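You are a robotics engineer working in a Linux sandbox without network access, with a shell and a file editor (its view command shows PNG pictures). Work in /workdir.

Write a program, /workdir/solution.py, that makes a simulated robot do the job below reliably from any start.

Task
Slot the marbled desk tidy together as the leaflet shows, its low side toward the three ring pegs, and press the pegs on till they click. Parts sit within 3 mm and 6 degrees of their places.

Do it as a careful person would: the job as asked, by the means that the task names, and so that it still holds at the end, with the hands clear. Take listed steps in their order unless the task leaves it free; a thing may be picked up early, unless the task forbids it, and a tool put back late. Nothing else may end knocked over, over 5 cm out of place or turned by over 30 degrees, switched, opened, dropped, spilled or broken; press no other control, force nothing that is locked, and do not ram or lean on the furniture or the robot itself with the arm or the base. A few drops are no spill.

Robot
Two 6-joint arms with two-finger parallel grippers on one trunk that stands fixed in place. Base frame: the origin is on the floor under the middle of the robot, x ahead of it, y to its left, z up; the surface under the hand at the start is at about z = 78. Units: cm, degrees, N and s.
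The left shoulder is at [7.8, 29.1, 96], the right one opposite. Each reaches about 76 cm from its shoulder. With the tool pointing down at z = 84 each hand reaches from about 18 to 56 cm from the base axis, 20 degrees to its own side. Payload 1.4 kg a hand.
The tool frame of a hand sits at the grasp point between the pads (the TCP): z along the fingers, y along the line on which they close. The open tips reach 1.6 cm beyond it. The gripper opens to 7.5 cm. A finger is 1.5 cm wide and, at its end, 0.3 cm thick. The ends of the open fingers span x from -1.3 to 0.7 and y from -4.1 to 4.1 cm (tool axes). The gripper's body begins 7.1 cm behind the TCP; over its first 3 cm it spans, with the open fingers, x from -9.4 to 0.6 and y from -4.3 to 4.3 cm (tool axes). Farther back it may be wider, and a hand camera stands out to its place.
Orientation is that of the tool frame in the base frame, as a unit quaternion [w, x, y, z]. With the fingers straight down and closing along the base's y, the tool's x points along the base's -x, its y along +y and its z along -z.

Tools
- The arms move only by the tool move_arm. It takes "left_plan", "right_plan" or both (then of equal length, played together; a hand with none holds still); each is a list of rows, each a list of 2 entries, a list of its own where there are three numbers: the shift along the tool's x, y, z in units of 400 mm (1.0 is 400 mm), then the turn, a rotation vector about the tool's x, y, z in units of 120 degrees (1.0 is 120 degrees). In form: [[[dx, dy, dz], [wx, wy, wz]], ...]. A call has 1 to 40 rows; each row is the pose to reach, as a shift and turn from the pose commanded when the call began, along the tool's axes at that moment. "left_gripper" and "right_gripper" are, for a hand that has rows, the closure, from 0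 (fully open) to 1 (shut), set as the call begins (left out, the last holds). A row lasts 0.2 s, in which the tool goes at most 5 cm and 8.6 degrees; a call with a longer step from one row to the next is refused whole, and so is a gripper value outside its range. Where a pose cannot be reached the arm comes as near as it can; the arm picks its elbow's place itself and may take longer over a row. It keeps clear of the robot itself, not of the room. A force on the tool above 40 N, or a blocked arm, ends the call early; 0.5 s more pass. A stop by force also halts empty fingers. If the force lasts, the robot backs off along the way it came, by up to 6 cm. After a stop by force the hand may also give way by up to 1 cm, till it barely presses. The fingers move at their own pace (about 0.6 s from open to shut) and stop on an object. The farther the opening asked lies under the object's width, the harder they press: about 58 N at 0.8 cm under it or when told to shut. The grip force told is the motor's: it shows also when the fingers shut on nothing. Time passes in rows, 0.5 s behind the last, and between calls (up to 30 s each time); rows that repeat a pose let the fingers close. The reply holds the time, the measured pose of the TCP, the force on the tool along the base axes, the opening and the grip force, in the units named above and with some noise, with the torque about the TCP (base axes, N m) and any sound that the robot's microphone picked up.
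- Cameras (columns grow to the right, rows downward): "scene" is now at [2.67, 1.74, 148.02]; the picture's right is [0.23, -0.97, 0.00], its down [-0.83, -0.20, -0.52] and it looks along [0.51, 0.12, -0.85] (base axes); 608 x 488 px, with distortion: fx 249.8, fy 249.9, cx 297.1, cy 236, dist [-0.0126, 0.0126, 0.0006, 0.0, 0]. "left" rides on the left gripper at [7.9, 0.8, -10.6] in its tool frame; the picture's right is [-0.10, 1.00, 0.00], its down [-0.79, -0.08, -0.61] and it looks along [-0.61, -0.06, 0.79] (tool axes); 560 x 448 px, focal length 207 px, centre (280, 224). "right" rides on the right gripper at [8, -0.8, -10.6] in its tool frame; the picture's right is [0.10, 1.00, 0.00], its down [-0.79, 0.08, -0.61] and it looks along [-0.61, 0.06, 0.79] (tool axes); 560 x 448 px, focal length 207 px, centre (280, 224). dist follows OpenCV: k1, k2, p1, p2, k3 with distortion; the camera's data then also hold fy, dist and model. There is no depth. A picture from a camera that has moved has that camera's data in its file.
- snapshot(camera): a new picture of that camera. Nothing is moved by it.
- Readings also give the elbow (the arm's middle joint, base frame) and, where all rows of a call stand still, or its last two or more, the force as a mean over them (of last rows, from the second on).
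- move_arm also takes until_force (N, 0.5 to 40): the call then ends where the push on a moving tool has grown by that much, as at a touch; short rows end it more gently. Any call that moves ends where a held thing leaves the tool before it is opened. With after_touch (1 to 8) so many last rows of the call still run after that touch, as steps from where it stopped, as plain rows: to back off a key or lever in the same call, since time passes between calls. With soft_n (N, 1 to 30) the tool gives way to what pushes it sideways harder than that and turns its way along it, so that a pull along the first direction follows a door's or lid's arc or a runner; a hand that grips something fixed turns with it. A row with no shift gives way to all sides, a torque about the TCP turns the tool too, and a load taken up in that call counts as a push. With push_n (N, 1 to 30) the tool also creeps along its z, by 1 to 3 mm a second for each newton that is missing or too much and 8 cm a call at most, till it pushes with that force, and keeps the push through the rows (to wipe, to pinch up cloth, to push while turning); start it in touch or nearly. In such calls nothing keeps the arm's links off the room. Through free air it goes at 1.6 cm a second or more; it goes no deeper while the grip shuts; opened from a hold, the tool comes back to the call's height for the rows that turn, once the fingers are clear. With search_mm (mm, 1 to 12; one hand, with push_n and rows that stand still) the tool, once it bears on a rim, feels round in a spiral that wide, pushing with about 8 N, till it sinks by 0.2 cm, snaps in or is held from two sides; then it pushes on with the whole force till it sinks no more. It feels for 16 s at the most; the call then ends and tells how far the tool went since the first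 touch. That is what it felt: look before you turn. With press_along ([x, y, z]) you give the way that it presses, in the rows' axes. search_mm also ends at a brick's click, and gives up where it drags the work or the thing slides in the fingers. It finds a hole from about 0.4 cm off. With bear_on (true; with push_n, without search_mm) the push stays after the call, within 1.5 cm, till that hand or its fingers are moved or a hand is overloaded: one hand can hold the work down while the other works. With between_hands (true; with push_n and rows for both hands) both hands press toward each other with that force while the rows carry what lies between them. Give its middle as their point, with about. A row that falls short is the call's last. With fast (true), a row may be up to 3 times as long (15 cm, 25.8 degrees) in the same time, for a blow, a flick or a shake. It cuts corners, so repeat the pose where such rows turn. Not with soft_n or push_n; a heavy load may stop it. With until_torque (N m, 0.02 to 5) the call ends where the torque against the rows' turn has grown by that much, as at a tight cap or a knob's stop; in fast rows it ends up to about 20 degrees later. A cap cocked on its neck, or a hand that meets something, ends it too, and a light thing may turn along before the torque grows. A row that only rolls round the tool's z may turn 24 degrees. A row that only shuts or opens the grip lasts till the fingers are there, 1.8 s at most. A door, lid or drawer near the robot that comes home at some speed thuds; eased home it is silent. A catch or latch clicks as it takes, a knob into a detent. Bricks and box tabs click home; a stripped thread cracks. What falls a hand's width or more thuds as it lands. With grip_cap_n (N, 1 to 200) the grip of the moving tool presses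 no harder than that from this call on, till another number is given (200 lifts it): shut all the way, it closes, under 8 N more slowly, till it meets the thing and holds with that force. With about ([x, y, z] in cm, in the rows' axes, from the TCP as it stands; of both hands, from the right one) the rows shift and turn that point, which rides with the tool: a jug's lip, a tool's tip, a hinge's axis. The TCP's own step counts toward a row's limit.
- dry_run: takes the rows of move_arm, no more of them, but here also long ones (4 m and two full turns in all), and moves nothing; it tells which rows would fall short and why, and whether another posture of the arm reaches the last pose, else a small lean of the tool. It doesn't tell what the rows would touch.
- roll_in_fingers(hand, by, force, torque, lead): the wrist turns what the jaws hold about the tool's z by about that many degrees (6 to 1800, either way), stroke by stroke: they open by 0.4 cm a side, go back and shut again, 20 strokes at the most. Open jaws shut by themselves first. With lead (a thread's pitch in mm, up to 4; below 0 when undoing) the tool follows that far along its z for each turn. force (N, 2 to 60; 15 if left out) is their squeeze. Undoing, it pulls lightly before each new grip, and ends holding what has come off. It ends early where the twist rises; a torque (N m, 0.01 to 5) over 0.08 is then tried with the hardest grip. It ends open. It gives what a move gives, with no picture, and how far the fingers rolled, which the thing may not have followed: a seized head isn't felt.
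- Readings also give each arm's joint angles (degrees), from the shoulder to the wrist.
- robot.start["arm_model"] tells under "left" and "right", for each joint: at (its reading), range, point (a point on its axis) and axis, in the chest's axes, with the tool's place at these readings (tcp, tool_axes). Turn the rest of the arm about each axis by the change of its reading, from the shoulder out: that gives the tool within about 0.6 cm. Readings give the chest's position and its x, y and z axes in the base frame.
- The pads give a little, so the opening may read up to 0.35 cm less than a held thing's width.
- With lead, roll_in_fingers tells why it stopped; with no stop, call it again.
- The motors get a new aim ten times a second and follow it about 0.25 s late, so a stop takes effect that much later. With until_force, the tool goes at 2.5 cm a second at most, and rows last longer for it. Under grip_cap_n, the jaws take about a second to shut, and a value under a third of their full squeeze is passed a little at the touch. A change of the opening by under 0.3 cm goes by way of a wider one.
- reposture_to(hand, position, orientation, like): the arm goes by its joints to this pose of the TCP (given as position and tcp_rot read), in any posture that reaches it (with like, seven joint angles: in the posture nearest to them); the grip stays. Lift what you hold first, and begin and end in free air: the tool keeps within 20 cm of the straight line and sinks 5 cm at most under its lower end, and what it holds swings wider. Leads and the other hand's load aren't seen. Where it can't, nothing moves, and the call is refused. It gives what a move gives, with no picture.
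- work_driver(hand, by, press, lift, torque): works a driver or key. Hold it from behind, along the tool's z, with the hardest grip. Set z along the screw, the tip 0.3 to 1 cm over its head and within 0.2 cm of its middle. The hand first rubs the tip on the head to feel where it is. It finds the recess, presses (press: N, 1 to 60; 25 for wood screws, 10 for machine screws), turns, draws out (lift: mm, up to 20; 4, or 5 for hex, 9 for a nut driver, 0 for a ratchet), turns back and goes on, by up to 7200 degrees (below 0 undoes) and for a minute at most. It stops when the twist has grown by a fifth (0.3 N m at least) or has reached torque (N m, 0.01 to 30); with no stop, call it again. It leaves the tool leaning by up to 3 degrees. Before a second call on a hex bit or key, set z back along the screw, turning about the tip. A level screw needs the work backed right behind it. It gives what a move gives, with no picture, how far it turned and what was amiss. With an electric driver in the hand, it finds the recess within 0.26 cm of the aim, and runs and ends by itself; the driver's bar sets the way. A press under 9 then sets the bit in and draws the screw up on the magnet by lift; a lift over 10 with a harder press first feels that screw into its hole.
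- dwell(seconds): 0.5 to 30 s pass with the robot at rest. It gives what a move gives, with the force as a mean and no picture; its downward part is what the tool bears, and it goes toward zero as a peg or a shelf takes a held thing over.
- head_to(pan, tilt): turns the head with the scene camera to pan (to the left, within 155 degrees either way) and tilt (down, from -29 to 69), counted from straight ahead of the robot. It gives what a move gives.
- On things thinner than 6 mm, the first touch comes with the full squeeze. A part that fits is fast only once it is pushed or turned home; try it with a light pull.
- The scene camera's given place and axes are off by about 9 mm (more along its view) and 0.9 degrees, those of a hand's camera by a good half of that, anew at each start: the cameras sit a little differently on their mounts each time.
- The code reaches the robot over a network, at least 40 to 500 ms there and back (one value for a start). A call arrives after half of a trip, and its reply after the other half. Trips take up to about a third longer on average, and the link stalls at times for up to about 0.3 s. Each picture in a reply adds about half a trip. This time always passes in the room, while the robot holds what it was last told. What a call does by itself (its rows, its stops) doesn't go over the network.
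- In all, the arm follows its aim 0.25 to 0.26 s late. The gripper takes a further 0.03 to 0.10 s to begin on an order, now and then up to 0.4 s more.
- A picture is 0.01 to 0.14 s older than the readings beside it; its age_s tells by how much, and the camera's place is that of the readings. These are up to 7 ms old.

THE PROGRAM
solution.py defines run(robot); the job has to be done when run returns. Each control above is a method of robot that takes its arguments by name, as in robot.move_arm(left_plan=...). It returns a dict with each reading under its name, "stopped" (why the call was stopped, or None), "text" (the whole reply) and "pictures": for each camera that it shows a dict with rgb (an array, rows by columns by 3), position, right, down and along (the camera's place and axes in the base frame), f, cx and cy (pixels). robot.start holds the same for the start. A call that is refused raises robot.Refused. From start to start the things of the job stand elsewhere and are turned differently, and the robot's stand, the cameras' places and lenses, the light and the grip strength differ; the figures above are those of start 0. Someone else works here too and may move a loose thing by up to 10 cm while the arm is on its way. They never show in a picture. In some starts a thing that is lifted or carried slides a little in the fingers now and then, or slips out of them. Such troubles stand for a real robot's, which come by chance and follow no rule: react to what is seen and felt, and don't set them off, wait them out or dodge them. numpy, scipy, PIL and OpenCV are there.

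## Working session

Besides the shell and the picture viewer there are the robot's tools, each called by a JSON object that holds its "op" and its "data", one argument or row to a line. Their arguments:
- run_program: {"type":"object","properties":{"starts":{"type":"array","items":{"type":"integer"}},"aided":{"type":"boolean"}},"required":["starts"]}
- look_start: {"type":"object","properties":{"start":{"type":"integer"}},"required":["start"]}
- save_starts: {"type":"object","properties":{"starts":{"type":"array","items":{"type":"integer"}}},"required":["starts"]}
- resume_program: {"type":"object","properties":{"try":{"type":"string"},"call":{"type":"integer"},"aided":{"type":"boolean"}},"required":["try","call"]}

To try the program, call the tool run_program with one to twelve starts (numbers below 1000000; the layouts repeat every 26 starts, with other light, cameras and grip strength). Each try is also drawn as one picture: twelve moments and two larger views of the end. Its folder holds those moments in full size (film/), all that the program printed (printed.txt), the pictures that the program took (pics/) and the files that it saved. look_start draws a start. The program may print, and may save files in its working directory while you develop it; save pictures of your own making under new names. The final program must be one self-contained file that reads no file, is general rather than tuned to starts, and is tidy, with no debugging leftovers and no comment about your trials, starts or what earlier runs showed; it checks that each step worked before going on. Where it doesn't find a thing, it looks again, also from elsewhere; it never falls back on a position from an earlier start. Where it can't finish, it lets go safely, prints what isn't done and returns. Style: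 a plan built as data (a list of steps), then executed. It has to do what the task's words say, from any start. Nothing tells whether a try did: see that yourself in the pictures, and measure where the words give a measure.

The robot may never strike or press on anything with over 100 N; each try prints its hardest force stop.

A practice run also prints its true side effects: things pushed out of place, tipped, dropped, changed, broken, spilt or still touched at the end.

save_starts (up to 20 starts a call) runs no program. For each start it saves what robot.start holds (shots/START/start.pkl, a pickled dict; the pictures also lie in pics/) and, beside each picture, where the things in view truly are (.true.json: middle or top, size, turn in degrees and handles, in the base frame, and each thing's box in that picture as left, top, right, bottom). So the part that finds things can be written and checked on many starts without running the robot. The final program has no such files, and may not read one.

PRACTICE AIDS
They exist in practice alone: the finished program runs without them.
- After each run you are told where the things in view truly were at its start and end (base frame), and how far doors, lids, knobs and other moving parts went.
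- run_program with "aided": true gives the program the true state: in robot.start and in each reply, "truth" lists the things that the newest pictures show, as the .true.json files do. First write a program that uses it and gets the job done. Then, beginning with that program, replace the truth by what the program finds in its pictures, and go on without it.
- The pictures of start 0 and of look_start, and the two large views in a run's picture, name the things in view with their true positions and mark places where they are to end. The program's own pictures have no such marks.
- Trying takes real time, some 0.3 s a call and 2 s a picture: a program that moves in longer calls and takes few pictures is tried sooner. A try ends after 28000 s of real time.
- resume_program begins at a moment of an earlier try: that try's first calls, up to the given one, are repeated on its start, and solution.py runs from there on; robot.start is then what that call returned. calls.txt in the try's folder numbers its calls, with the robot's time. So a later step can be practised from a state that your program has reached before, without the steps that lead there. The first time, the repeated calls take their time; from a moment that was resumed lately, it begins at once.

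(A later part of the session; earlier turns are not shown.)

```bash
cd /workdir && cat dev/p1_*.py dev/p2_*.py
```

```text
"""Builds the marbled desk tidy: three long panels, four cross panels, three ring pegs.

The arms' readings are several degrees off, so every part is measured in the pictures of the
hand cameras, by fitting a model of its edges, and the hands are steered by what is measured.
Lengths are in cm, angles in degrees, and poses are 4 x 4 matrices.
"""
from contextlib import suppress
from itertools import chain, zip_longest

import cv2
import numpy as np
from scipy.spatial.transform import Rotation

# ---------------------------------------------------------------- poses

RAD = np.pi / 180


def turn(vector):
    return cv2.Rodrigues(np.asarray(vector, float) * RAD)[0]


def turn_of(matrix):
    return Rotation.from_matrix(matrix[:3, :3]).as_rotvec(degrees=True)


def pose(position=(0, 0, 0), rotation=None):
    out = np.eye(4)
    out[:3, 3] = position
    if rotation is not None:
        out[:3, :3] = rotation
    return out


def shift(x=0.0, y=0.0, z=0.0):
    return pose((x, y, z))


def spin(x=0.0, y=0.0, z=0.0):
    return pose(rotation=turn((x, y, z)))


def step(six):
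    return pose(six[:3], turn(six[3:]))


def six_of(frame):
    return np.r_[frame[:3, 3], turn_of(frame)]


def inv(frame):
    return pose(-frame[:3, :3].T @ frame[:3, 3], frame[:3, :3].T)


def apply(frame, points):
    return np.asarray(points, float) @ frame[:3, :3].T + frame[:3, 3]


def flat(x, y, z, yaw):
    return pose((x, y, z), turn((0, 0, yaw)))


def yaw_of(frame):
    return np.arctan2(frame[1, 0], frame[0, 0]) / RAD


def wrap(angle):
    return (angle + 180) % 360 - 180


def unit(vectors):
    return vectors / np.maximum(np.linalg.norm(vectors, axis=-1, keepdims=True), 1e-9)


def cross_matrix(v):
    return np.array([[0, -v[2], v[1]], [v[2], 0, -v[0]], [-v[1], v[0], 0]])


def adjoint(frame):
    """Carries a small step (shift, turn) given in this frame's axes into its parent's."""
    out = np.zeros((6, 6))
    out[:3, :3] = out[3:, 3:] = frame[:3, :3]
    out[:3, 3:] = cross_matrix(frame[:3, 3]) @ frame[:3, :3] * RAD
    return out


def spread(*sigmas):
    return np.diag(np.square(np.array(sigmas, float)))


def grid(*axes):
    return np.stack(np.meshgrid(*axes, indexing="ij"), -1).reshape(-1, len(axes))


def span(limit, pitch):
    count = int(round(limit / pitch))
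    return np.arange(-count, count + 1) * pitch


def steps(sixes):
    out = np.tile(np.eye(4), (len(sixes), 1, 1))
    out[:, :3, 3] = sixes[:, :3]
    out[:, :3, :3] = Rotation.from_rotvec(sixes[:, 3:], degrees=True).as_matrix()
    return out


# ---------------------------------------------------------------- the kit

THICK = 0.5                                   # of every panel
SLOT = 0.61                                   # width of slots and grooves
CHAMFER = 0.2
LONG_HALF, CROSS_HALF = 8.0, 5.4
LONG_SLOTS = (-6.6, -2.2, 2.2, 6.6)
LONG_SLOT_FLOOR, CROSS_SLOT_DEPTH = 3.1, 2.45
CROSS_SLOTS = (-4.2, 0.0, 4.2)
HEIGHT = {"blue": 8.7, "yellow": 7.2, "pink": 5.7, "teal": 6.5}     # at the panel's middle
CROSS_SLOPE = 1.5 / 4.2
BASE_HALF, BASE_HEIGHT = (9.0, 8.0), 1.5      # the base's frame lies on its top face
GROOVE_Y = {"blue": 5.4, "yellow": 1.2, "pink": -3.0}
GROOVE_HALF, GROOVE_DEPTH = 8.04, 0.6
LEAN = 8.3                                    # of a long panel that has tipped over in its groove
STUD_X, STUD_Y, STUD_RADIUS, STUD_HEIGHT = (-4.4, 0.0, 4.4), -6.2, 0.3, 0.55
PEG_RADIUS, PEG_HEIGHT = 0.9, 2.2
BOARD_HALF, BOARD_HEIGHT = (9.5, 18.5), 0.9   # the rack's frame lies on its board
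RACK_Y = tuple(15.8 - 4.4 * i for i in range(7))
RAIL_HALF, RAIL_HEIGHT, RAIL_GAP, RAIL_THICK = 5.0, 2.0, 0.7, 0.6


class Shape:
    """Edges to look for, and convex blocks that hide what lies behind them.

    An edge is (start, end, normal of one face, normal of the other, colour). With two equal
    normals it is a marking on a face, and they point away from the named colour.
    """

    def __init__(self, edges=(), blocks=(), rounds=()):
        self.edges, self.blocks, self.rounds = list(edges), list(blocks), list(rounds)

    def __add__(self, other):
        return Shape(self.edges + other.edges, self.blocks + other.blocks, self.rounds + other.rounds)


def block(x, y, z, slope=0.0):
    """Six half-spaces (n, d), n . p <= d; the top may rise along x."""
    return np.array([[-1, 0, 0, -x[0]], [1, 0, 0, x[1]], [0, -1, 0, -y[0]], [0, 1, 0, y[1]],
                     [0, 0, -1, -z[0]], [-slope, 0, 1, z[1]]], float)


def prism_edges(outline, y, colour):
    """The edges of an anticlockwise outline in x and z that is drawn out between two y."""
    points = np.array([(x, 0, z) for x, z in outline], float)
    along = unit(np.roll(points, -1, 0) - points)
    normals = np.c_[along[:, 2], np.zeros(len(points)), -along[:, 0]]
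    edges = []
    for i, point in enumerate(points):
        following = points[(i + 1) % len(points)]
        for level, face in zip(y, (-1, 1)):
            edges.append((point + (0, level, 0), following + (0, level, 0), normals[i], (0, face, 0), colour))
        if np.cross(along[i - 1], along[i])[1] < 0:
            edges.append((point + (0, y[0], 0), point + (0, y[1], 0), normals[i - 1], normals[i], colour))
    return edges


def box(x, y, z, colour=None):
    outline = [(x[0], z[0]), (x[1], z[0]), (x[1], z[1]), (x[0], z[1])]
    return Shape(prism_edges(outline, y, colour) if colour else [], [block(x, y, z)])


def slot_outline(x, mouth, floor):
    """One slot, passed from -x to +x if it opens downward, else from +x to -x."""
    way = np.sign(floor - mouth)
    half = [(SLOT / 2 + CHAMFER, mouth), (SLOT / 2, mouth + way * CHAMFER), (SLOT / 2, floor)]
    return [(x - way * dx, z) for dx, z in half] + [(x + way * dx, z) for dx, z in half[::-1]]


def teeth(half, slots):
    ends = [-half] + [x + side * SLOT / 2 for x in slots for side in (-1, 1)] + [half]
    return list(zip(ends[::2], ends[1::2]))


def panel_shape(colour):
    """A panel's frame lies in the middle of its lower edge; a cross panel is high at +x."""
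    y, top = (-THICK / 2, THICK / 2), HEIGHT[colour]
    if colour == "teal":
        half = CROSS_HALF
        outline = [(-half, 0)] + [p for x in CROSS_SLOTS for p in slot_outline(x, 0, CROSS_SLOT_DEPTH)]
        outline += [(half, 0), (half, top + half * CROSS_SLOPE), (-half, top - half * CROSS_SLOPE)]
        blocks = [block((-half, half), y, (CROSS_SLOT_DEPTH, top), CROSS_SLOPE)]
        blocks += [block(x, y, (0, CROSS_SLOT_DEPTH)) for x in teeth(half, CROSS_SLOTS)]
    else:
        half = LONG_HALF
        outline = [(-half, 0), (half, 0), (half, top)]
        outline += [p for x in LONG_SLOTS[::-1] for p in slot_outline(x, top, LONG_SLOT_FLOOR)] + [(-half, top)]
        blocks = [block((-half, half), y, (0, LONG_SLOT_FLOOR))]
        blocks += [block(x, y, (LONG_SLOT_FLOOR, top)) for x in teeth(half, LONG_SLOTS)]
    return Shape(prism_edges(outline, y, colour), blocks)


def marking(x, y, colour, inside):
    """A rectangle on the plane z = 0 with the colour inside it or outside it."""
    corners = np.array([(x[0], y[0], 0), (x[1], y[0], 0), (x[1], y[1], 0), (x[0], y[1], 0)], float)
    outward = np.array([(0, -1, 0), (1, 0, 0), (0, 1, 0), (-1, 0, 0)], float) * (1 if inside else -1)
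    return Shape([(corners[i], corners[(i + 1) % 4], outward[i], outward[i], colour) for i in range(4)])


def base_shape(free_grooves, free_studs):
    x, y = (-BASE_HALF[0], BASE_HALF[0]), (-BASE_HALF[1], BASE_HALF[1])
    shape = marking(x, y, "rim", True) + box(x, y, (-BASE_HEIGHT, -0.05))
    for colour in free_grooves:
        middle = GROOVE_Y[colour]
        shape += marking((-GROOVE_HALF, GROOVE_HALF), (middle - SLOT / 2, middle + SLOT / 2), "white", False)
    for stud in free_studs:
        shape += Shape(rounds=[((stud, STUD_Y, 0), ((STUD_RADIUS, 0), (STUD_RADIUS, STUD_HEIGHT - 0.2)), "brass")])
    return shape


def rack_shape():
    x, y = (-BOARD_HALF[0], BOARD_HALF[0]), (-BOARD_HALF[1], BOARD_HALF[1])
    shape = box(x, y, (-BOARD_HEIGHT, 0), "wood")
    for middle in RACK_Y:
        for near in (middle + RAIL_GAP / 2, middle - RAIL_GAP / 2 - RAIL_THICK):
            shape += box((-RAIL_HALF, RAIL_HALF), (near, near + RAIL_THICK), (0, RAIL_HEIGHT))
    return shape


def peg_shape(colour):
    """A peg's frame lies in the middle of its foot."""
    profile = ((PEG_RADIUS - 0.06, 0), (PEG_RADIUS, 0.06), (PEG_RADIUS, PEG_HEIGHT - 0.25), (PEG_RADIUS - 0.25, PEG_HEIGHT))
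    inner = PEG_RADIUS * 0.7
    return Shape(blocks=[block((-inner, inner), (-inner, inner), (0, PEG_HEIGHT - 0.2))],
                 rounds=[((0, 0, 0), profile, colour)])


# A finger in the tool's axes, y counted outward from its pad: its outer front edge and the pad's rear edge.
FINGER_FRONT = np.array([(0.75, 0.18, 1.07), (0.75, 0.40, -0.13), (0.75, 0.58, -1.23),
                         (0.75, 1.06, -2.43), (0.75, 1.66, -3.83), (0.75, 2.24, -5.23)])
FINGER_REAR = np.array([(-1.30, 0, 0.77), (-2.19, 0, -0.43), (-3.13, 0, -1.93), (-3.98, 0, -3.23)])
FINGER_END = np.array([(0.4, 0, 1.57), (-0.4, 0, 1.57)])
FINGER_ROOT = np.array([(0.75, 2.6, -6.2), (0.75, 2.6, -7.1), (-5.0, 0, -7.1)])
TIP = 1.6


def finger(points, opening, side):
    return (points + (0, opening / 2, 0)) * (1, side, 1)


def fingers_shape(opening):
    edges = []
    for side in (-1, 1):
        for line, normal in ((FINGER_FRONT, (0, side, 0)), (FINGER_REAR, (0, -side, 0)), (FINGER_END, (0, -side, 1))):
            points = finger(line, opening, side)
            edges += [(a, b, normal, normal, "dark") for a, b in zip(points, points[1:])]
    return Shape(edges)


def gripper_shape(opening):
    """What a gripper and its wrist hide from another camera."""
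    wide = opening / 2
    return (box((-2.2, 0.9), (-wide - 0.7, wide + 0.7), (-1, TIP + 0.1)) + box((-5, 0.9), (-wide - 2.3, wide + 2.3), (-7, -1))
            + box((-9.5, 2), (-5, 5), (-26, -7)) + box((2, 10.5), (-3, 3), (-14, -8.5)))


def filled(corners, pitch):
    """Points all over a four-cornered face."""
    a, b, c, d = np.array(corners, float)
    counts = [int(max(np.linalg.norm(p - q), np.linalg.norm(r - s)) / pitch) + 2 for p, q, r, s in ((a, b, d, c), (a, d, b, c))]
    u, v = grid(*(np.linspace(0, 1, count) for count in counts)).T[..., None]
    return (a * (1 - u) + b * u) * (1 - v) + (d * (1 - u) + c * u) * v


# A finger's cross-sections: z, x of its rear and front edge, and its thickness.
FINGER_CUTS = ((1.57, -0.4, 0.4, 0.2), (1.0, -1.15, 0.75, 0.3), (-0.3, -2.1, 0.75, 0.45), (-1.3, -2.8, 0.75, 0.6),
               (-3.3, -4.0, 0.75, 1.45), (-7.1, -5.0, 0.75, 2.6))
FINGER_POINTS = np.vstack([filled([(r, t * out, z), (f, t * out, z), (g, u * out, w), (s, u * out, w)], 0.4 - z / 8)
                           for (z, r, f, t), (w, s, g, u) in zip(FINGER_CUTS, FINGER_CUTS[1:]) for out in (0, 1)])
BODY_POINTS = np.vstack([filled([(x, -wide, z), (x, wide, z), (u, wide, w), (u, -wide, w)], 1.0) for x, z, u, w, wide in (
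    (-9.6, -6.9, 0.8, -6.9, 4.6), (-9.6, -6.9, -9.6, -12, 4.6), (0.8, -8.5, 6.2, -11.6, 1.5),
    (6.2, -11.6, 9.8, -9.1, 3.0), (9.8, -9.1, 11.3, -11.1, 3.0))])


def hand_points(opening):
    return np.vstack([finger(FINGER_POINTS, opening, -1), finger(FINGER_POINTS, opening, 1), BODY_POINTS])
```

```bash
cd /workdir && cat dev/p3_*.py dev/p4_*.py
```

```text
# ---------------------------------------------------------------- fitting shapes to pictures

# Colour: hue, its tolerance, and the least saturation, after white balance.
COLOURS = {"teal": (172, 30, 0.30), "blue": (225, 18, 0.30), "pink": (332, 22, 0.25),
           "yellow": (57, 13, 0.32), "wood": (37, 14, 0.25), "orange": (19, 12, 0.5),
           "purple": (273, 30, 0.2), "brass": (44, 18, 0.35)}
KINDS = list(COLOURS) + ["white", "rim", "dark"]
GAMMA = 2.6


class Picture:
    def __init__(self, data):
        self.f = np.array([data["f"], data.get("fy", data["f"])], float)
        self.centre = np.array([data["cx"], data["cy"]], float) - 0.5
        self.dist = np.asarray(data.get("dist", np.zeros(5)), float)
        u, _, v = np.linalg.svd(np.array([data["right"], data["down"], data["along"]], float).T)
        self.camera = pose(data["position"], u @ v)
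        rgb = np.asarray(data["rgb"], np.float32)
        few = rgb[::4, ::4].reshape(-1, 3)
        high, low = few.max(1), few.min(1)
        grey = few[(low > 0.65 * high) & (high > np.percentile(high, 50)) & (high < 250)]
        white = np.median(grey / grey.mean(1, keepdims=True), 0) if len(grey) > 100 else np.ones(3)
        self.rgb = (rgb / white).astype(np.float32)
        self.light = (np.maximum(self.rgb, 1) / 255) ** GAMMA     # in which a blurred edge keeps its place
        self.hsv = cv2.cvtColor(cv2.GaussianBlur(self.rgb, (0, 0), 0.7) / 255, cv2.COLOR_RGB2HSV)
        self.clipped = np.clip((cv2.GaussianBlur(rgb.max(2), (0, 0), 0.7) - 225) / 20, 0, 1)
        self.free = np.ones(rgb.shape[:2], np.uint8)      # where the gripper hides nothing
        self.maps = {}

    def project(self, points):
        """Pixels of points that are given in the camera's axes."""
        xy = points[..., :2] / np.maximum(points[..., 2:], 0.5)
        if self.dist.any():
            k1, k2, p1, p2, k3 = self.dist
            xy = np.clip(xy, -2, 2)
            x, y = xy[..., 0], xy[..., 1]
            r2 = x * x + y * y
            radial = 1 + r2 * (k1 + r2 * (k2 + r2 * k3))
            xy = np.stack([x * radial + 2 * p1 * x * y + p2 * (r2 + 2 * x * x),
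                           y * radial + p1 * (r2 + 2 * y * y) + 2 * p2 * x * y], -1)
        return xy * self.f + self.centre

    def rays(self, pixels):
        matrix = np.array([[self.f[0], 0, self.centre[0]], [0, self.f[1], self.centre[1]], [0, 0, 1]])
        xy = cv2.undistortPoints(np.asarray(pixels, float).reshape(-1, 1, 2), matrix, self.dist)[:, 0]
        return np.c_[xy, np.ones(len(xy))] @ self.camera[:3, :3].T

    def on_level(self, pixels, z):
        rays, eye = self.rays(pixels), self.camera[:3, 3]
        return eye + rays * (z - eye[2]) / np.minimum(rays[:, 2:], -1e-3)

    def shows(self, pixels, margin=3):
        size = np.array(self.free.shape[::-1])
        inside = ((pixels >= margin) & (pixels <= size - 1 - margin)).all(-1)
        index = np.clip(np.rint(pixels), 0, size - 1).astype(int)
        return inside & (self.free[index[..., 1], index[..., 0]] > 0)

    def likeness(self, kind):
        """How much each pixel looks like that colour, from 0 to 1; for white, its lightness."""
        if kind not in self.maps:
            hue, saturation, value = cv2.split(self.hsv)
            if kind in COLOURS:
                middle, tolerance, least = COLOURS[kind]
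                drift = self.clipped * (60 + 120 * (middle // 120) - middle) * 0.6      # toward yellow, cyan or magenta
                like = np.clip(2.5 - 2 * np.abs(wrap(hue - middle - drift)) / (tolerance + np.abs(drift)), 0, 1)
                like *= np.clip((saturation - least * (1 - 0.4 * self.clipped)) / 0.15 + 0.7, 0, 1) * np.clip(value / 0.04 - 0.5, 0, 1)
            elif kind == "dark":
                like = -2.0 * np.log(np.clip(self.rgb.max(2), 60, 160))
            else:
                like = np.log(self.rgb.min(2) + 12) * (1.5 if kind == "white" else 6.0)
            self.maps[kind] = like.astype(np.float32)
        return self.maps[kind]


def read_at(image, pixels):
    xy = pixels.astype(np.float32)
    return cv2.remap(image, xy[..., 0], xy[..., 1], cv2.INTER_LINEAR, borderMode=cv2.BORDER_REPLICATE)


def round_edges(foot, profile, colour, eye):
    """The outline of a turned body, as seen from the eye, in short edges."""
    angles = np.arange(24) * 15 * RAD
    ring = np.c_[np.cos(angles), np.sin(angles), np.zeros(24)]
    points = np.vstack([ring * radius + (0, 0, z) for radius, z in profile]) + foot
    ahead = unit(points.mean(0) - eye)
    side = unit(np.cross(ahead, (0.3, 0.5, 0.1)))
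    seen = (points - eye) @ np.array([side, np.cross(ahead, side)]).T / ((points - eye) @ ahead)[:, None]
    hull = points[cv2.convexHull((seen * 1000).astype(np.float32), returnPoints=False).ravel()]
    edges = []
    for start, end in zip(hull, np.roll(hull, -1, 0)):
        outward = unit(np.cross(end - start, start - eye))
        outward *= np.sign(outward @ (start - points.mean(0)))
        edges.append((start, end, outward, outward, colour))
    return edges


def hidden(points, eye, parts):
    """Which of the points lie behind a block of the parts, each a (shape, pose)."""
    out = np.zeros(len(points), bool)
    for shape, frame in parts:
        if shape.blocks:
            planes, back = np.array(shape.blocks), inv(frame)
            start = apply(back, points)
            rate = np.einsum("bpk,nk->nbp", planes[..., :3], apply(back, eye) - start)
            room = planes[..., 3] - np.einsum("bpk,nk->nbp", planes[..., :3], start)
            when = room / np.where(np.abs(rate) < 1e-9, 1e-9, rate)
            enter = np.where(rate < -1e-9, when, 0).max(2).clip(0)
            leave = np.where(rate >= -1e-9, when, 1).min(2).clip(None, 1)
            out |= (enter < leave).any(1)
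    return out


class Outline:
    """Points on the visible outline of a body (a list of parts) with that pose in the camera."""

    def __init__(self, picture, body, frame, others=(), spacing=4.0, clip=True):
        eye = inv(frame)[:3, 3]
        rows = []
        for number, (shape, place) in enumerate(body):
            local_eye = apply(inv(place), eye)
            edges = shape.edges + [e for r in shape.rounds for e in round_edges(*r, local_eye)]
            if not edges:
                continue
            start, end, one, other = (np.array([e[i] for e in edges], float) for i in range(4))
            view = local_eye - start
            kinds = np.array([KINDS.index(e[4]) for e in edges])
            facing = (one * view).sum(1) > 0, (other * view).sum(1) > 0
            keep = (facing[0] != facing[1]) | (one == other).all(1)
            ends = apply(frame @ place, np.array([start, end]))
            length = np.linalg.norm(np.diff(picture.project(ends), axis=0)[0], axis=1)
            count = np.where(keep & (length > 1.5), np.clip(np.rint(length / spacing), 1, 70), 0).astype(int)
            which = np.repeat(np.arange(len(edges)), count)
            part = (np.arange(len(which)) - np.repeat(np.cumsum(count) - count, count) + 0.5) / count[which]
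            rotation = place[:3, :3].T
            rows.append(np.c_[apply(place, start[which] + part[:, None] * (end - start)[which]),
                              unit(end - start)[which] @ rotation, unit(one + other)[which] @ rotation,
                              kinds[which],
                              np.full(len(which), number), count[which]])
        rows = np.vstack(rows) if rows else np.zeros((0, 12))
        seen = apply(frame, rows[:, :3])
        keep = seen[:, 2] > 2
        if clip:
            keep &= picture.shows(picture.project(seen))
        rows = rows[keep]
        across = unit(np.cross(rows[:, 3:6], rows[:, :3] - eye))
        across *= np.sign((across * rows[:, 6:9]).sum(1, keepdims=True))
        keep = ~hidden(rows[:, :3] + 0.04 * across, eye, body)
        for side in (-0.15, 0.15):
            beside = apply(frame, rows[:, :3] + side * across)
            keep &= ~hidden(beside - 0.45 * unit(beside), np.zeros(3), others)
        rows = rows[keep]
        self.points, self.along, self.across = rows[:, :3], rows[:, 3:6], across[keep]
        self.kind, self.part = rows[:, 9].astype(int), rows[:, 10].astype(int)
        self.weight = np.minimum(1, 12 / rows[:, 11]) ** 0.5      # a long edge shares its errors

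    def in_picture(self, picture, frame):
        """Pixels, outward normals, and how the former move along the latter with a step of the body."""
        seen = apply(frame, self.points)
        pixels = picture.project(seen)
        tangent = unit(picture.project(seen + 0.01 * self.along @ frame[:3, :3].T) - pixels)
        normal = tangent[:, ::-1] * (1, -1)
        outward = picture.project(seen + 0.01 * self.across @ frame[:3, :3].T) - pixels
        normal *= np.where((normal * outward).sum(1, keepdims=True) < 0, -1, 1)
        gain = normal * picture.f / seen[:, 2:]
        gain = np.c_[gain, -(gain * seen[:, :2]).sum(1) / seen[:, 2]] @ frame[:3, :3]
        return pixels, normal, np.c_[gain, np.cross(self.points, gain) * RAD]


def edge_profiles(picture, outline, pixels, normal, reach):
    """Offsets along each normal, and how much the picture looks like that edge at each of them."""
    offsets = np.arange(-reach - 2, reach + 2.01, 0.5)
    line = pixels[:, None] + offsets[:, None] * normal[:, None]
    tangent = (normal[:, ::-1] * (1, -1))[:, None]
    colour = sum(read_at(picture.light, line + t * tangent) for t in (-1, 0, 1)) / 3
    change = colour[:, 5:-3] - colour[:, 3:-5]
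    slope = np.sqrt((change ** 2).mean(2))
    level = colour[:, 4:-4].mean(2)
    level = GAMMA * level * (1 + 0.1 * level ** (-1 / GAMMA))
    agree = np.zeros_like(slope)
    for kind in np.unique(outline.kind):
        rows = outline.kind == kind
        like = read_at(picture.likeness(KINDS[kind]), line[rows])
        agree[rows] = np.clip(like[:, :-8] - like[:, 8:], 0, 1)
        if KINDS[kind] in ("white", "rim"):
            slope[rows] = np.maximum(-change[rows].mean(2), 0)
    strength = slope / (slope + 0.04 * level) * (0.12 + 0.88 * agree) * picture.shows(line[:, 4:-4], 1)
    return offsets[4:-4], slope, strength


def edge_offsets(offsets, slope, strength, expected, sigma):
    """The likeliest edge near the expected offset, to a fraction of a pixel, and its strength."""
    peak = (slope[:, 1:-1] >= slope[:, :-2]) & (slope[:, 1:-1] > slope[:, 2:])
    near = np.exp(-0.5 * ((offsets[1:-1] - expected[:, None]) / sigma) ** 2)
    best = (strength[:, 1:-1] * peak * near).argmax(1) + 1
    rows = np.arange(len(best))
    before, at, after = (slope[rows, best + i] for i in (-1, 0, 1))
    fraction = np.clip((before - after) / np.minimum(before - 2 * at + after, -1e-6) / 2, -0.5, 0.5)
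    return offsets[best] + 0.5 * fraction, strength[rows, best] * peak[rows, best - 1]


class Fit:
    """A body's pose in the camera, how its parts have tipped, the information on both, and how much of it was seen."""

    def __init__(self, frame, tipped, information, outline, hits):
        self.frame, self.tipped, self.information, self.outline, self.hits = frame, tipped, information, outline, hits
        self.count = int(hits.sum())
        self.share = self.count / max(len(hits), 1)
        self.score = self.count * self.share ** 2


EDGE_NOISE = 0.7      # pixels


def fit(picture, body, guess, covariance, others=(), reaches=(6, 3, 2), start=None):
    """Moves the body's pose in the camera from the guess till its outline lies on the picture's edges.

    Rows of the covariance beyond the sixth let the body's further parts tip about their own x.
    """
    frame = guess if start is None else start
    prior, tipped = np.linalg.inv(covariance), np.zeros(len(covariance) - 6)
    for reach in reaches:
        parts = [(shape, place @ spin(x=by)) for (shape, place), by in zip_longest(body, (0, *tipped), fillvalue=0)]
        outline = Outline(picture, parts, frame, others)
        if len(outline.points) < 6:
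            return Fit(frame, tipped, 0 * prior, outline, np.zeros(len(outline.points), bool))
        pixels, normal, gain = outline.in_picture(picture, frame)
        gain = np.column_stack([gain] + [gain @ adjoint(body[part][1])[:, 3] * (outline.part == part)
                                         for part in range(1, len(tipped) + 1)])
        profiles = edge_profiles(picture, outline, pixels, normal, reach)
        moved, pull = np.zeros(len(prior)), prior @ np.r_[six_of(inv(frame) @ guess), -tipped]
        for sigma in np.geomspace(reach * 0.7, max(0.6, reach * 0.25), 5):
            found, strength = edge_offsets(*profiles, gain @ moved, sigma)
            for _ in range(2):
                weight = strength * outline.weight / (1 + ((found - gain @ moved) / sigma) ** 2) ** 2
                weight /= EDGE_NOISE ** 2
                information = gain.T @ (weight[:, None] * gain)
                moved = np.linalg.solve(information + prior, gain.T @ (weight * found) + pull)
        frame, tipped = frame @ step(moved[:6]), tipped + moved[6:]
    return Fit(frame, tipped, information, outline, (np.abs(found - gain @ moved) < 0.9) & (strength > 0.25))


def match(picture, outline, frames, blur):
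    """How well the outline agrees with the colours of the picture, for each pose in the camera."""
    total, count = np.zeros(len(frames)), np.zeros(len(frames))
    for kind in np.unique(outline.kind):
        rows = outline.kind == kind
        like = cv2.GaussianBlur(picture.likeness(KINDS[kind]), (0, 0), blur)
        gap = 0.3 * outline.across[rows]
        points = np.vstack([outline.points[rows] - gap, outline.points[rows] + gap]).astype(np.float32)
        for at in range(0, len(frames), 2000):
            some = frames[at:at + 2000].astype(np.float32)
            pixels = picture.project((some[:, :3, :3] @ points.T + some[:, :3, 3:]).transpose(0, 2, 1))
            inside, outside = np.split(read_at(like, pixels), 2, 1)
            shown = np.logical_and(*np.split(picture.shows(pixels), 2, 1))
            limit = 0.4 if KINDS[kind] == "rim" else 1.0
            total[at:at + 2000] += (np.clip(inside - outside, -limit, limit) * shown).sum(1)
            count[at:at + 2000] += shown.sum(1)
    return total / np.maximum(count, 0.6 * len(outline.points) + 1)


def hide_gripper(picture, mount, opening):
    """Marks the pixels that the hand's own fingers and body cover."""
    seen = inv(mount)
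    outlines = [np.array([(0.75, -5.6, -6.3), (0.75, 5.6, -6.3), (3, 7, -12), (3, -7, -12)])]
    for side in (-1, 1):
        rim = np.vstack([FINGER_END[:1], FINGER_FRONT, FINGER_ROOT, FINGER_REAR[::-1], FINGER_END[1:]])
        pad = np.vstack([rim[-6:], (0.75, 0, TIP), (0.75, 0, -7.1)])
        front = np.vstack([rim[1:9], (0.75, 0, -7.1), (0.75, 0, TIP)])
        outlines += [finger(points, opening, side) for points in (rim, pad, front)]
    covered = np.zeros_like(picture.free)
    for points in outlines:
        cv2.fillPoly(covered, [np.rint(picture.project(apply(seen, points))).astype(np.int32)], 1)
    lowest = int(picture.project(apply(seen, [(0.75, 0, -6.3)]))[0, 1])
    covered[lowest:, 130:430] = 1
    picture.free = 1 - cv2.dilate(covered, np.ones((5, 5), np.uint8))


def best_few(scores, sixes, count, apart):
    """The best candidates that differ by more than apart in some respect."""
    chosen, scores = [], scores.copy()
    while len(chosen) < count and scores.max() > -1:
        chosen.append(int(scores.argmax()))
        scores[(np.abs(sixes - sixes[chosen[-1]]) <= apart).all(1)] = -9
    return chosen


def calibrate_mount(picture, mount, opening):
    """The camera's pose in the tool, found from where it sees the fingers."""
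    body, guess = [(fingers_shape(opening), np.eye(4))], inv(mount)
    sixes = grid(span(1.5, 0.3), span(1.5, 0.15), span(1.5, 0.15), [0], [0], [0])
    frames = guess @ steps(sixes)
    scores = match(picture, Outline(picture, body, guess), frames, 1.0)
    fits = [fit(picture, body, guess, spread(0.6, 0.6, 0.6, 0.4, 0.4, 0.4), reaches=(5, 3, 2), start=frames[i])
            for i in best_few(scores, sixes, 3, 0.35)]
    return max(fits, key=lambda f: f.count)


def search(picture, body, guess, covariance, others=()):
    """Like fit, but first tries out all the poses that the covariance allows, a few pixels apart."""
    outline = Outline(picture, body, guess, others, spacing=10)
    starts = [guess]
    if len(outline.points) >= 10:
        root = np.linalg.cholesky(covariance[:6, :6])
        pixels = [picture.project(apply(guess @ step(0.01 * six), outline.points)).ravel() for six in (0 * root[0], *root.T)]
        _, sizes, ways = np.linalg.svd((np.array(pixels[1:]) - pixels[0]).T * 100, full_matrices=False)
        sizes /= np.sqrt(len(outline.points))
        pitch = 3.0
        while np.prod(1 + 2 * np.rint(2.6 * sizes / pitch)) > 40000:
            pitch *= 1.1
        shifts = grid(*(span(2.6 * size, pitch) for size in sizes))
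        shifts = shifts[np.linalg.norm(shifts / sizes, axis=1) < 3.3]
        if len(shifts) > 1:
            frames = guess @ steps(shifts / sizes @ ways @ root.T)
            scores = match(picture, outline, frames, pitch / 2)
            starts = [frames[i] for i in best_few(scores, shifts, 3, 2.2 * pitch)]
    fits = [fit(picture, body, guess, covariance, others, (7, 4, 2.5, 2), start) for start in starts]
    return max(fits, key=lambda f: f.score)


# ---------------------------------------------------------------- the arms

class Trouble(Exception):
    """A step did not go as planned."""


def hand(position, heading=0.0, tilt=0.0):
    """A tool pose: fingers down and closing across the heading, then tilted to point along it."""
    return pose(position, turn((0, 0, heading)) @ turn((0, -tilt, 0)) @ np.diag([-1.0, 1.0, -1.0]))


def straight(corners, pace):
    """Poses on straight lines from the first corner on, at most pace cm or three times as many degrees apart."""
    poses = []
    for start, end in zip(corners, corners[1:]):
        way = six_of(inv(start) @ end)
        count = int(np.ceil(max(np.linalg.norm(way[:3]) / pace, np.linalg.norm(way[3:]) / (3 * pace), 0.1)))
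        poses += [start @ step(way * (i + 1) / count) for i in range(count)]
    return poses


def row_of(six):
    return [(six[:3] / 40).tolist(), (six[3:] / 120).tolist()]


# What makes a tool lie elsewhere than it is read, and how large each part may be.
JOINT_ZERO, SAG, STAND, WRIST, LOCAL = slice(0, 6), slice(6, 9), slice(9, 15), slice(15, 21), slice(21, 27)
LOCAL_SIZES = np.array([0.12, 0.12, 0.12, 0.25, 0.25, 0.25])
ERROR_SIZES = np.r_[0.7, 0.7, 0.7, 3.5, 3.5, 3.5, [0.25] * 3, [1.2] * 3, [0.5] * 3, [0.2] * 3, [0.7] * 3, LOCAL_SIZES]
STRAIGHTEST_ELBOW = 27.0                      # a straighter arm droops more than it reads
FULL_OPENING = 7.5


class Arm:
    """Moves one hand. Its poses are true ones: the readings, corrected by the estimated errors."""

    def __init__(self, robot, side, errors):
        self.robot, self.side, self.errors = robot, side, errors
        start, model = robot.start, robot.start["arm_model"][side]
        chest = pose(start["chest position"], np.array(start["chest axes"], float).T)
        self.used = np.linalg.norm(model["axis"], axis=1) > 0.5
        self.zero, self.limits = np.array(model["at"])[self.used], np.array(model["range"])[self.used]
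        self.limits[2, 0] = STRAIGHTEST_ELBOW
        self.axes = unit(np.array(model["axis"])[self.used] @ chest[:3, :3].T)
        self.points = apply(chest, model["point"])[self.used]
        self.tool_at_zero = chest @ pose(model["tcp"], Rotation.from_matrix(np.array(model["tool_axes"]).T).as_matrix())
        self.heard = ""
        self.read(start)
        self.told_mount = inv(self.reading) @ Picture(start["pictures"][side]).camera
        self.mount, self.looked_from = self.told_mount, self.reading

    def read(self, reply):
        w, x, y, z = reply[self.side + "_tcp_rot"]
        self.joints = np.array(reply[self.side + "_joint angles"], float)[self.used]
        self.take_reading(pose(reply[self.side + "_position"], Rotation.from_quat((x, y, z, w)).as_matrix()))
        self.force = np.array(reply[self.side + "_force"], float)
        self.opening, self.squeeze = reply[self.side + "_opening"], reply[self.side + "_finger_force"]

    def take_reading(self, reading):
        self.reading = reading
        self.joints = self.solve(reading, self.joints, self.as_read)[0]

    def as_read(self, joints):
        """The tool's pose by the robot's own model, and its steps (in its own axes) per degree of each joint."""
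        frame, axes, points = np.eye(4), np.empty((6, 3)), np.empty((6, 3))
        for i, angle in enumerate(joints - self.zero):
            axes[i], points[i] = frame[:3, :3] @ self.axes[i], apply(frame, self.points[i])
            rotation = turn(self.axes[i] * angle)
            frame = frame @ pose(self.points[i] - rotation @ self.points[i], rotation)
        frame = frame @ self.tool_at_zero
        rates = np.c_[np.cross(axes, frame[:3, 3] - points) * RAD @ frame[:3, :3], axes @ frame[:3, :3]]
        return frame, rates.T, points

    def truly(self, joints):
        """The tool's true pose, its steps per degree of each joint, and per unit of each error."""
        frame, rates, points = self.as_read(joints)
        masses = np.array([points[1:3].mean(0), points[2:4].mean(0), points[4], (points[5] + frame[:3, 3]) / 2])
        axis = frame[:3, :3] @ rates[3:, 1]
        loads = np.array([np.cross(masses[i:] - points[i + 1], (0, 0, -0.09)).sum(0) @ axis for i in range(3)])
        bent = joints + self.errors[JOINT_ZERO]
        bent[1:4] += self.errors[SAG] * loads
        frame, rates, _ = self.as_read(bent)
        foot = pose(self.points[0])
        stand = foot @ step(self.errors[STAND])
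        frame = stand @ inv(foot) @ frame @ step(self.errors[WRIST] + self.errors[LOCAL])
        return frame, rates, np.hstack([rates, rates[:, 1:4] * loads, adjoint(inv(frame) @ stand), np.eye(6), np.eye(6)])

    @property
    def tool(self):
        return self.truly(self.joints)[0]

    def bearing(self, point):
        return np.arctan2(*(np.asarray(point)[:2] - self.points[0, :2])[::-1]) / RAD

    def solve(self, target, joints=None, model=None):
        """The joint angles for a pose, and by how many degrees they keep clear of their limits."""
        if joints is None:
            bearing = self.bearing(target[:3, 3])
            heading = np.arctan2(-target[0, 1], target[1, 1]) / RAD
            joints = np.array([-bearing, 30, 90, 55, 90, wrap(heading - bearing)])
        for _ in range(20):
            frame, rates, _ = (model or self.truly)(joints)
            miss = six_of(inv(frame) @ target)
            if np.abs(miss).max() < 0.003:
                return joints, min((joints - self.limits[:, 0]).min(), (self.limits[:, 1] - joints).min())
            change = np.linalg.solve(rates.T @ rates + 1e-4 * np.eye(6), rates.T @ miss)
            joints = joints + change * min(1, 25 / np.abs(change).max())
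        return joints, -99.0

    def room(self, *targets):
        """The least clearance from the joint limits at these poses, in degrees; below 0 if one is out of reach."""
        least = np.inf
        for target in targets:
            least = min(least, self.solve(target)[1])
            if least < 0:
                break
        return least

    def meets_body(self, target):
        row = row_of(six_of(inv(self.reading) @ self.as_read(self.solve(target)[0])[0]))
        return "body" in self.robot.dry_run(**{self.side + "_plan": [row]})["text"]

    def send(self, path, opening=None, **options):
        """Runs through a path of joint angles, a row for each."""
        readings = [self.as_read(joints)[0] for joints in path]
        if opening is not None:
            options[self.side + "_gripper"] = float(np.clip(1 - opening / FULL_OPENING, 0, 1))
        origin = self.reading
        while readings:
            sixes = [six_of(inv(origin) @ reading) for reading in readings[:40]]
            count = next((i for i, six in enumerate(sixes) if np.linalg.norm(six[3:]) > 110), len(sixes))
            rows = [row_of(six) for six in sixes[:count]]
            reply = self.robot.move_arm(**{self.side + "_plan": rows}, **options)
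            self.read(reply)
            self.heard += str(reply.get("heard", ""))
            if reply["stopped"]:
                raise Trouble(f"the {self.side} arm was stopped ({reply['stopped']})")
            if "out of reach" in reply["text"] and np.abs(rows).max() > 1e-3:
                raise Trouble(f"the {self.side} arm fell short")
            origin, readings = readings[count - 1], readings[count:]

    def trace(self, poses, **options):
        """Runs through the poses, a row for each."""
        path = [self.joints]
        for target in poses:
            joints, room = self.solve(target, path[-1])
            if room < -2:
                raise Trouble(f"the {self.side} arm cannot reach far enough")
            path.append(joints)
        self.send(path[1:], **options)

    def line(self, *targets, pace=2.0, **options):
        self.trace(straight((self.tool, *targets), pace), **options)

    def swing(self, target, **options):
        """Goes to the pose by the joints, with a soft start and end."""
        joints, room = self.solve(target)
        if room < 0:
            raise Trouble(f"the {self.side} arm cannot reach far enough")
        rates = np.array([self.as_read(self.joints + part * (joints - self.joints))[1] @ (joints - self.joints)
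                          for part in np.linspace(0, 1, 7)])
        count = max(np.linalg.norm(rates[:, :3], axis=1).max() / 2.6, np.linalg.norm(rates[:, 3:], axis=1).max() / 4.8)
        parts = (1 - np.cos(np.linspace(0, np.pi, int(count) + 3)[1:])) / 2
        self.send([self.joints + part * (joints - self.joints) for part in parts], **options)

    def settle(self, target, within=(0.1, 0.1, 0.1), tries=5):
        """Goes to the pose, and nudges the hand till it rests that near to it along the tool's axes."""
        for _ in range(tries):
            miss = six_of(inv(self.tool) @ target)
            if (np.abs(miss) < np.r_[within, 0.4, 0.4, 0.4]).all() or self.force[2] > 15:
                break
            self.line(target, pace=1.0)

    def grip(self, opening, **options):
        self.send([self.joints] * 2, opening, **options)
```

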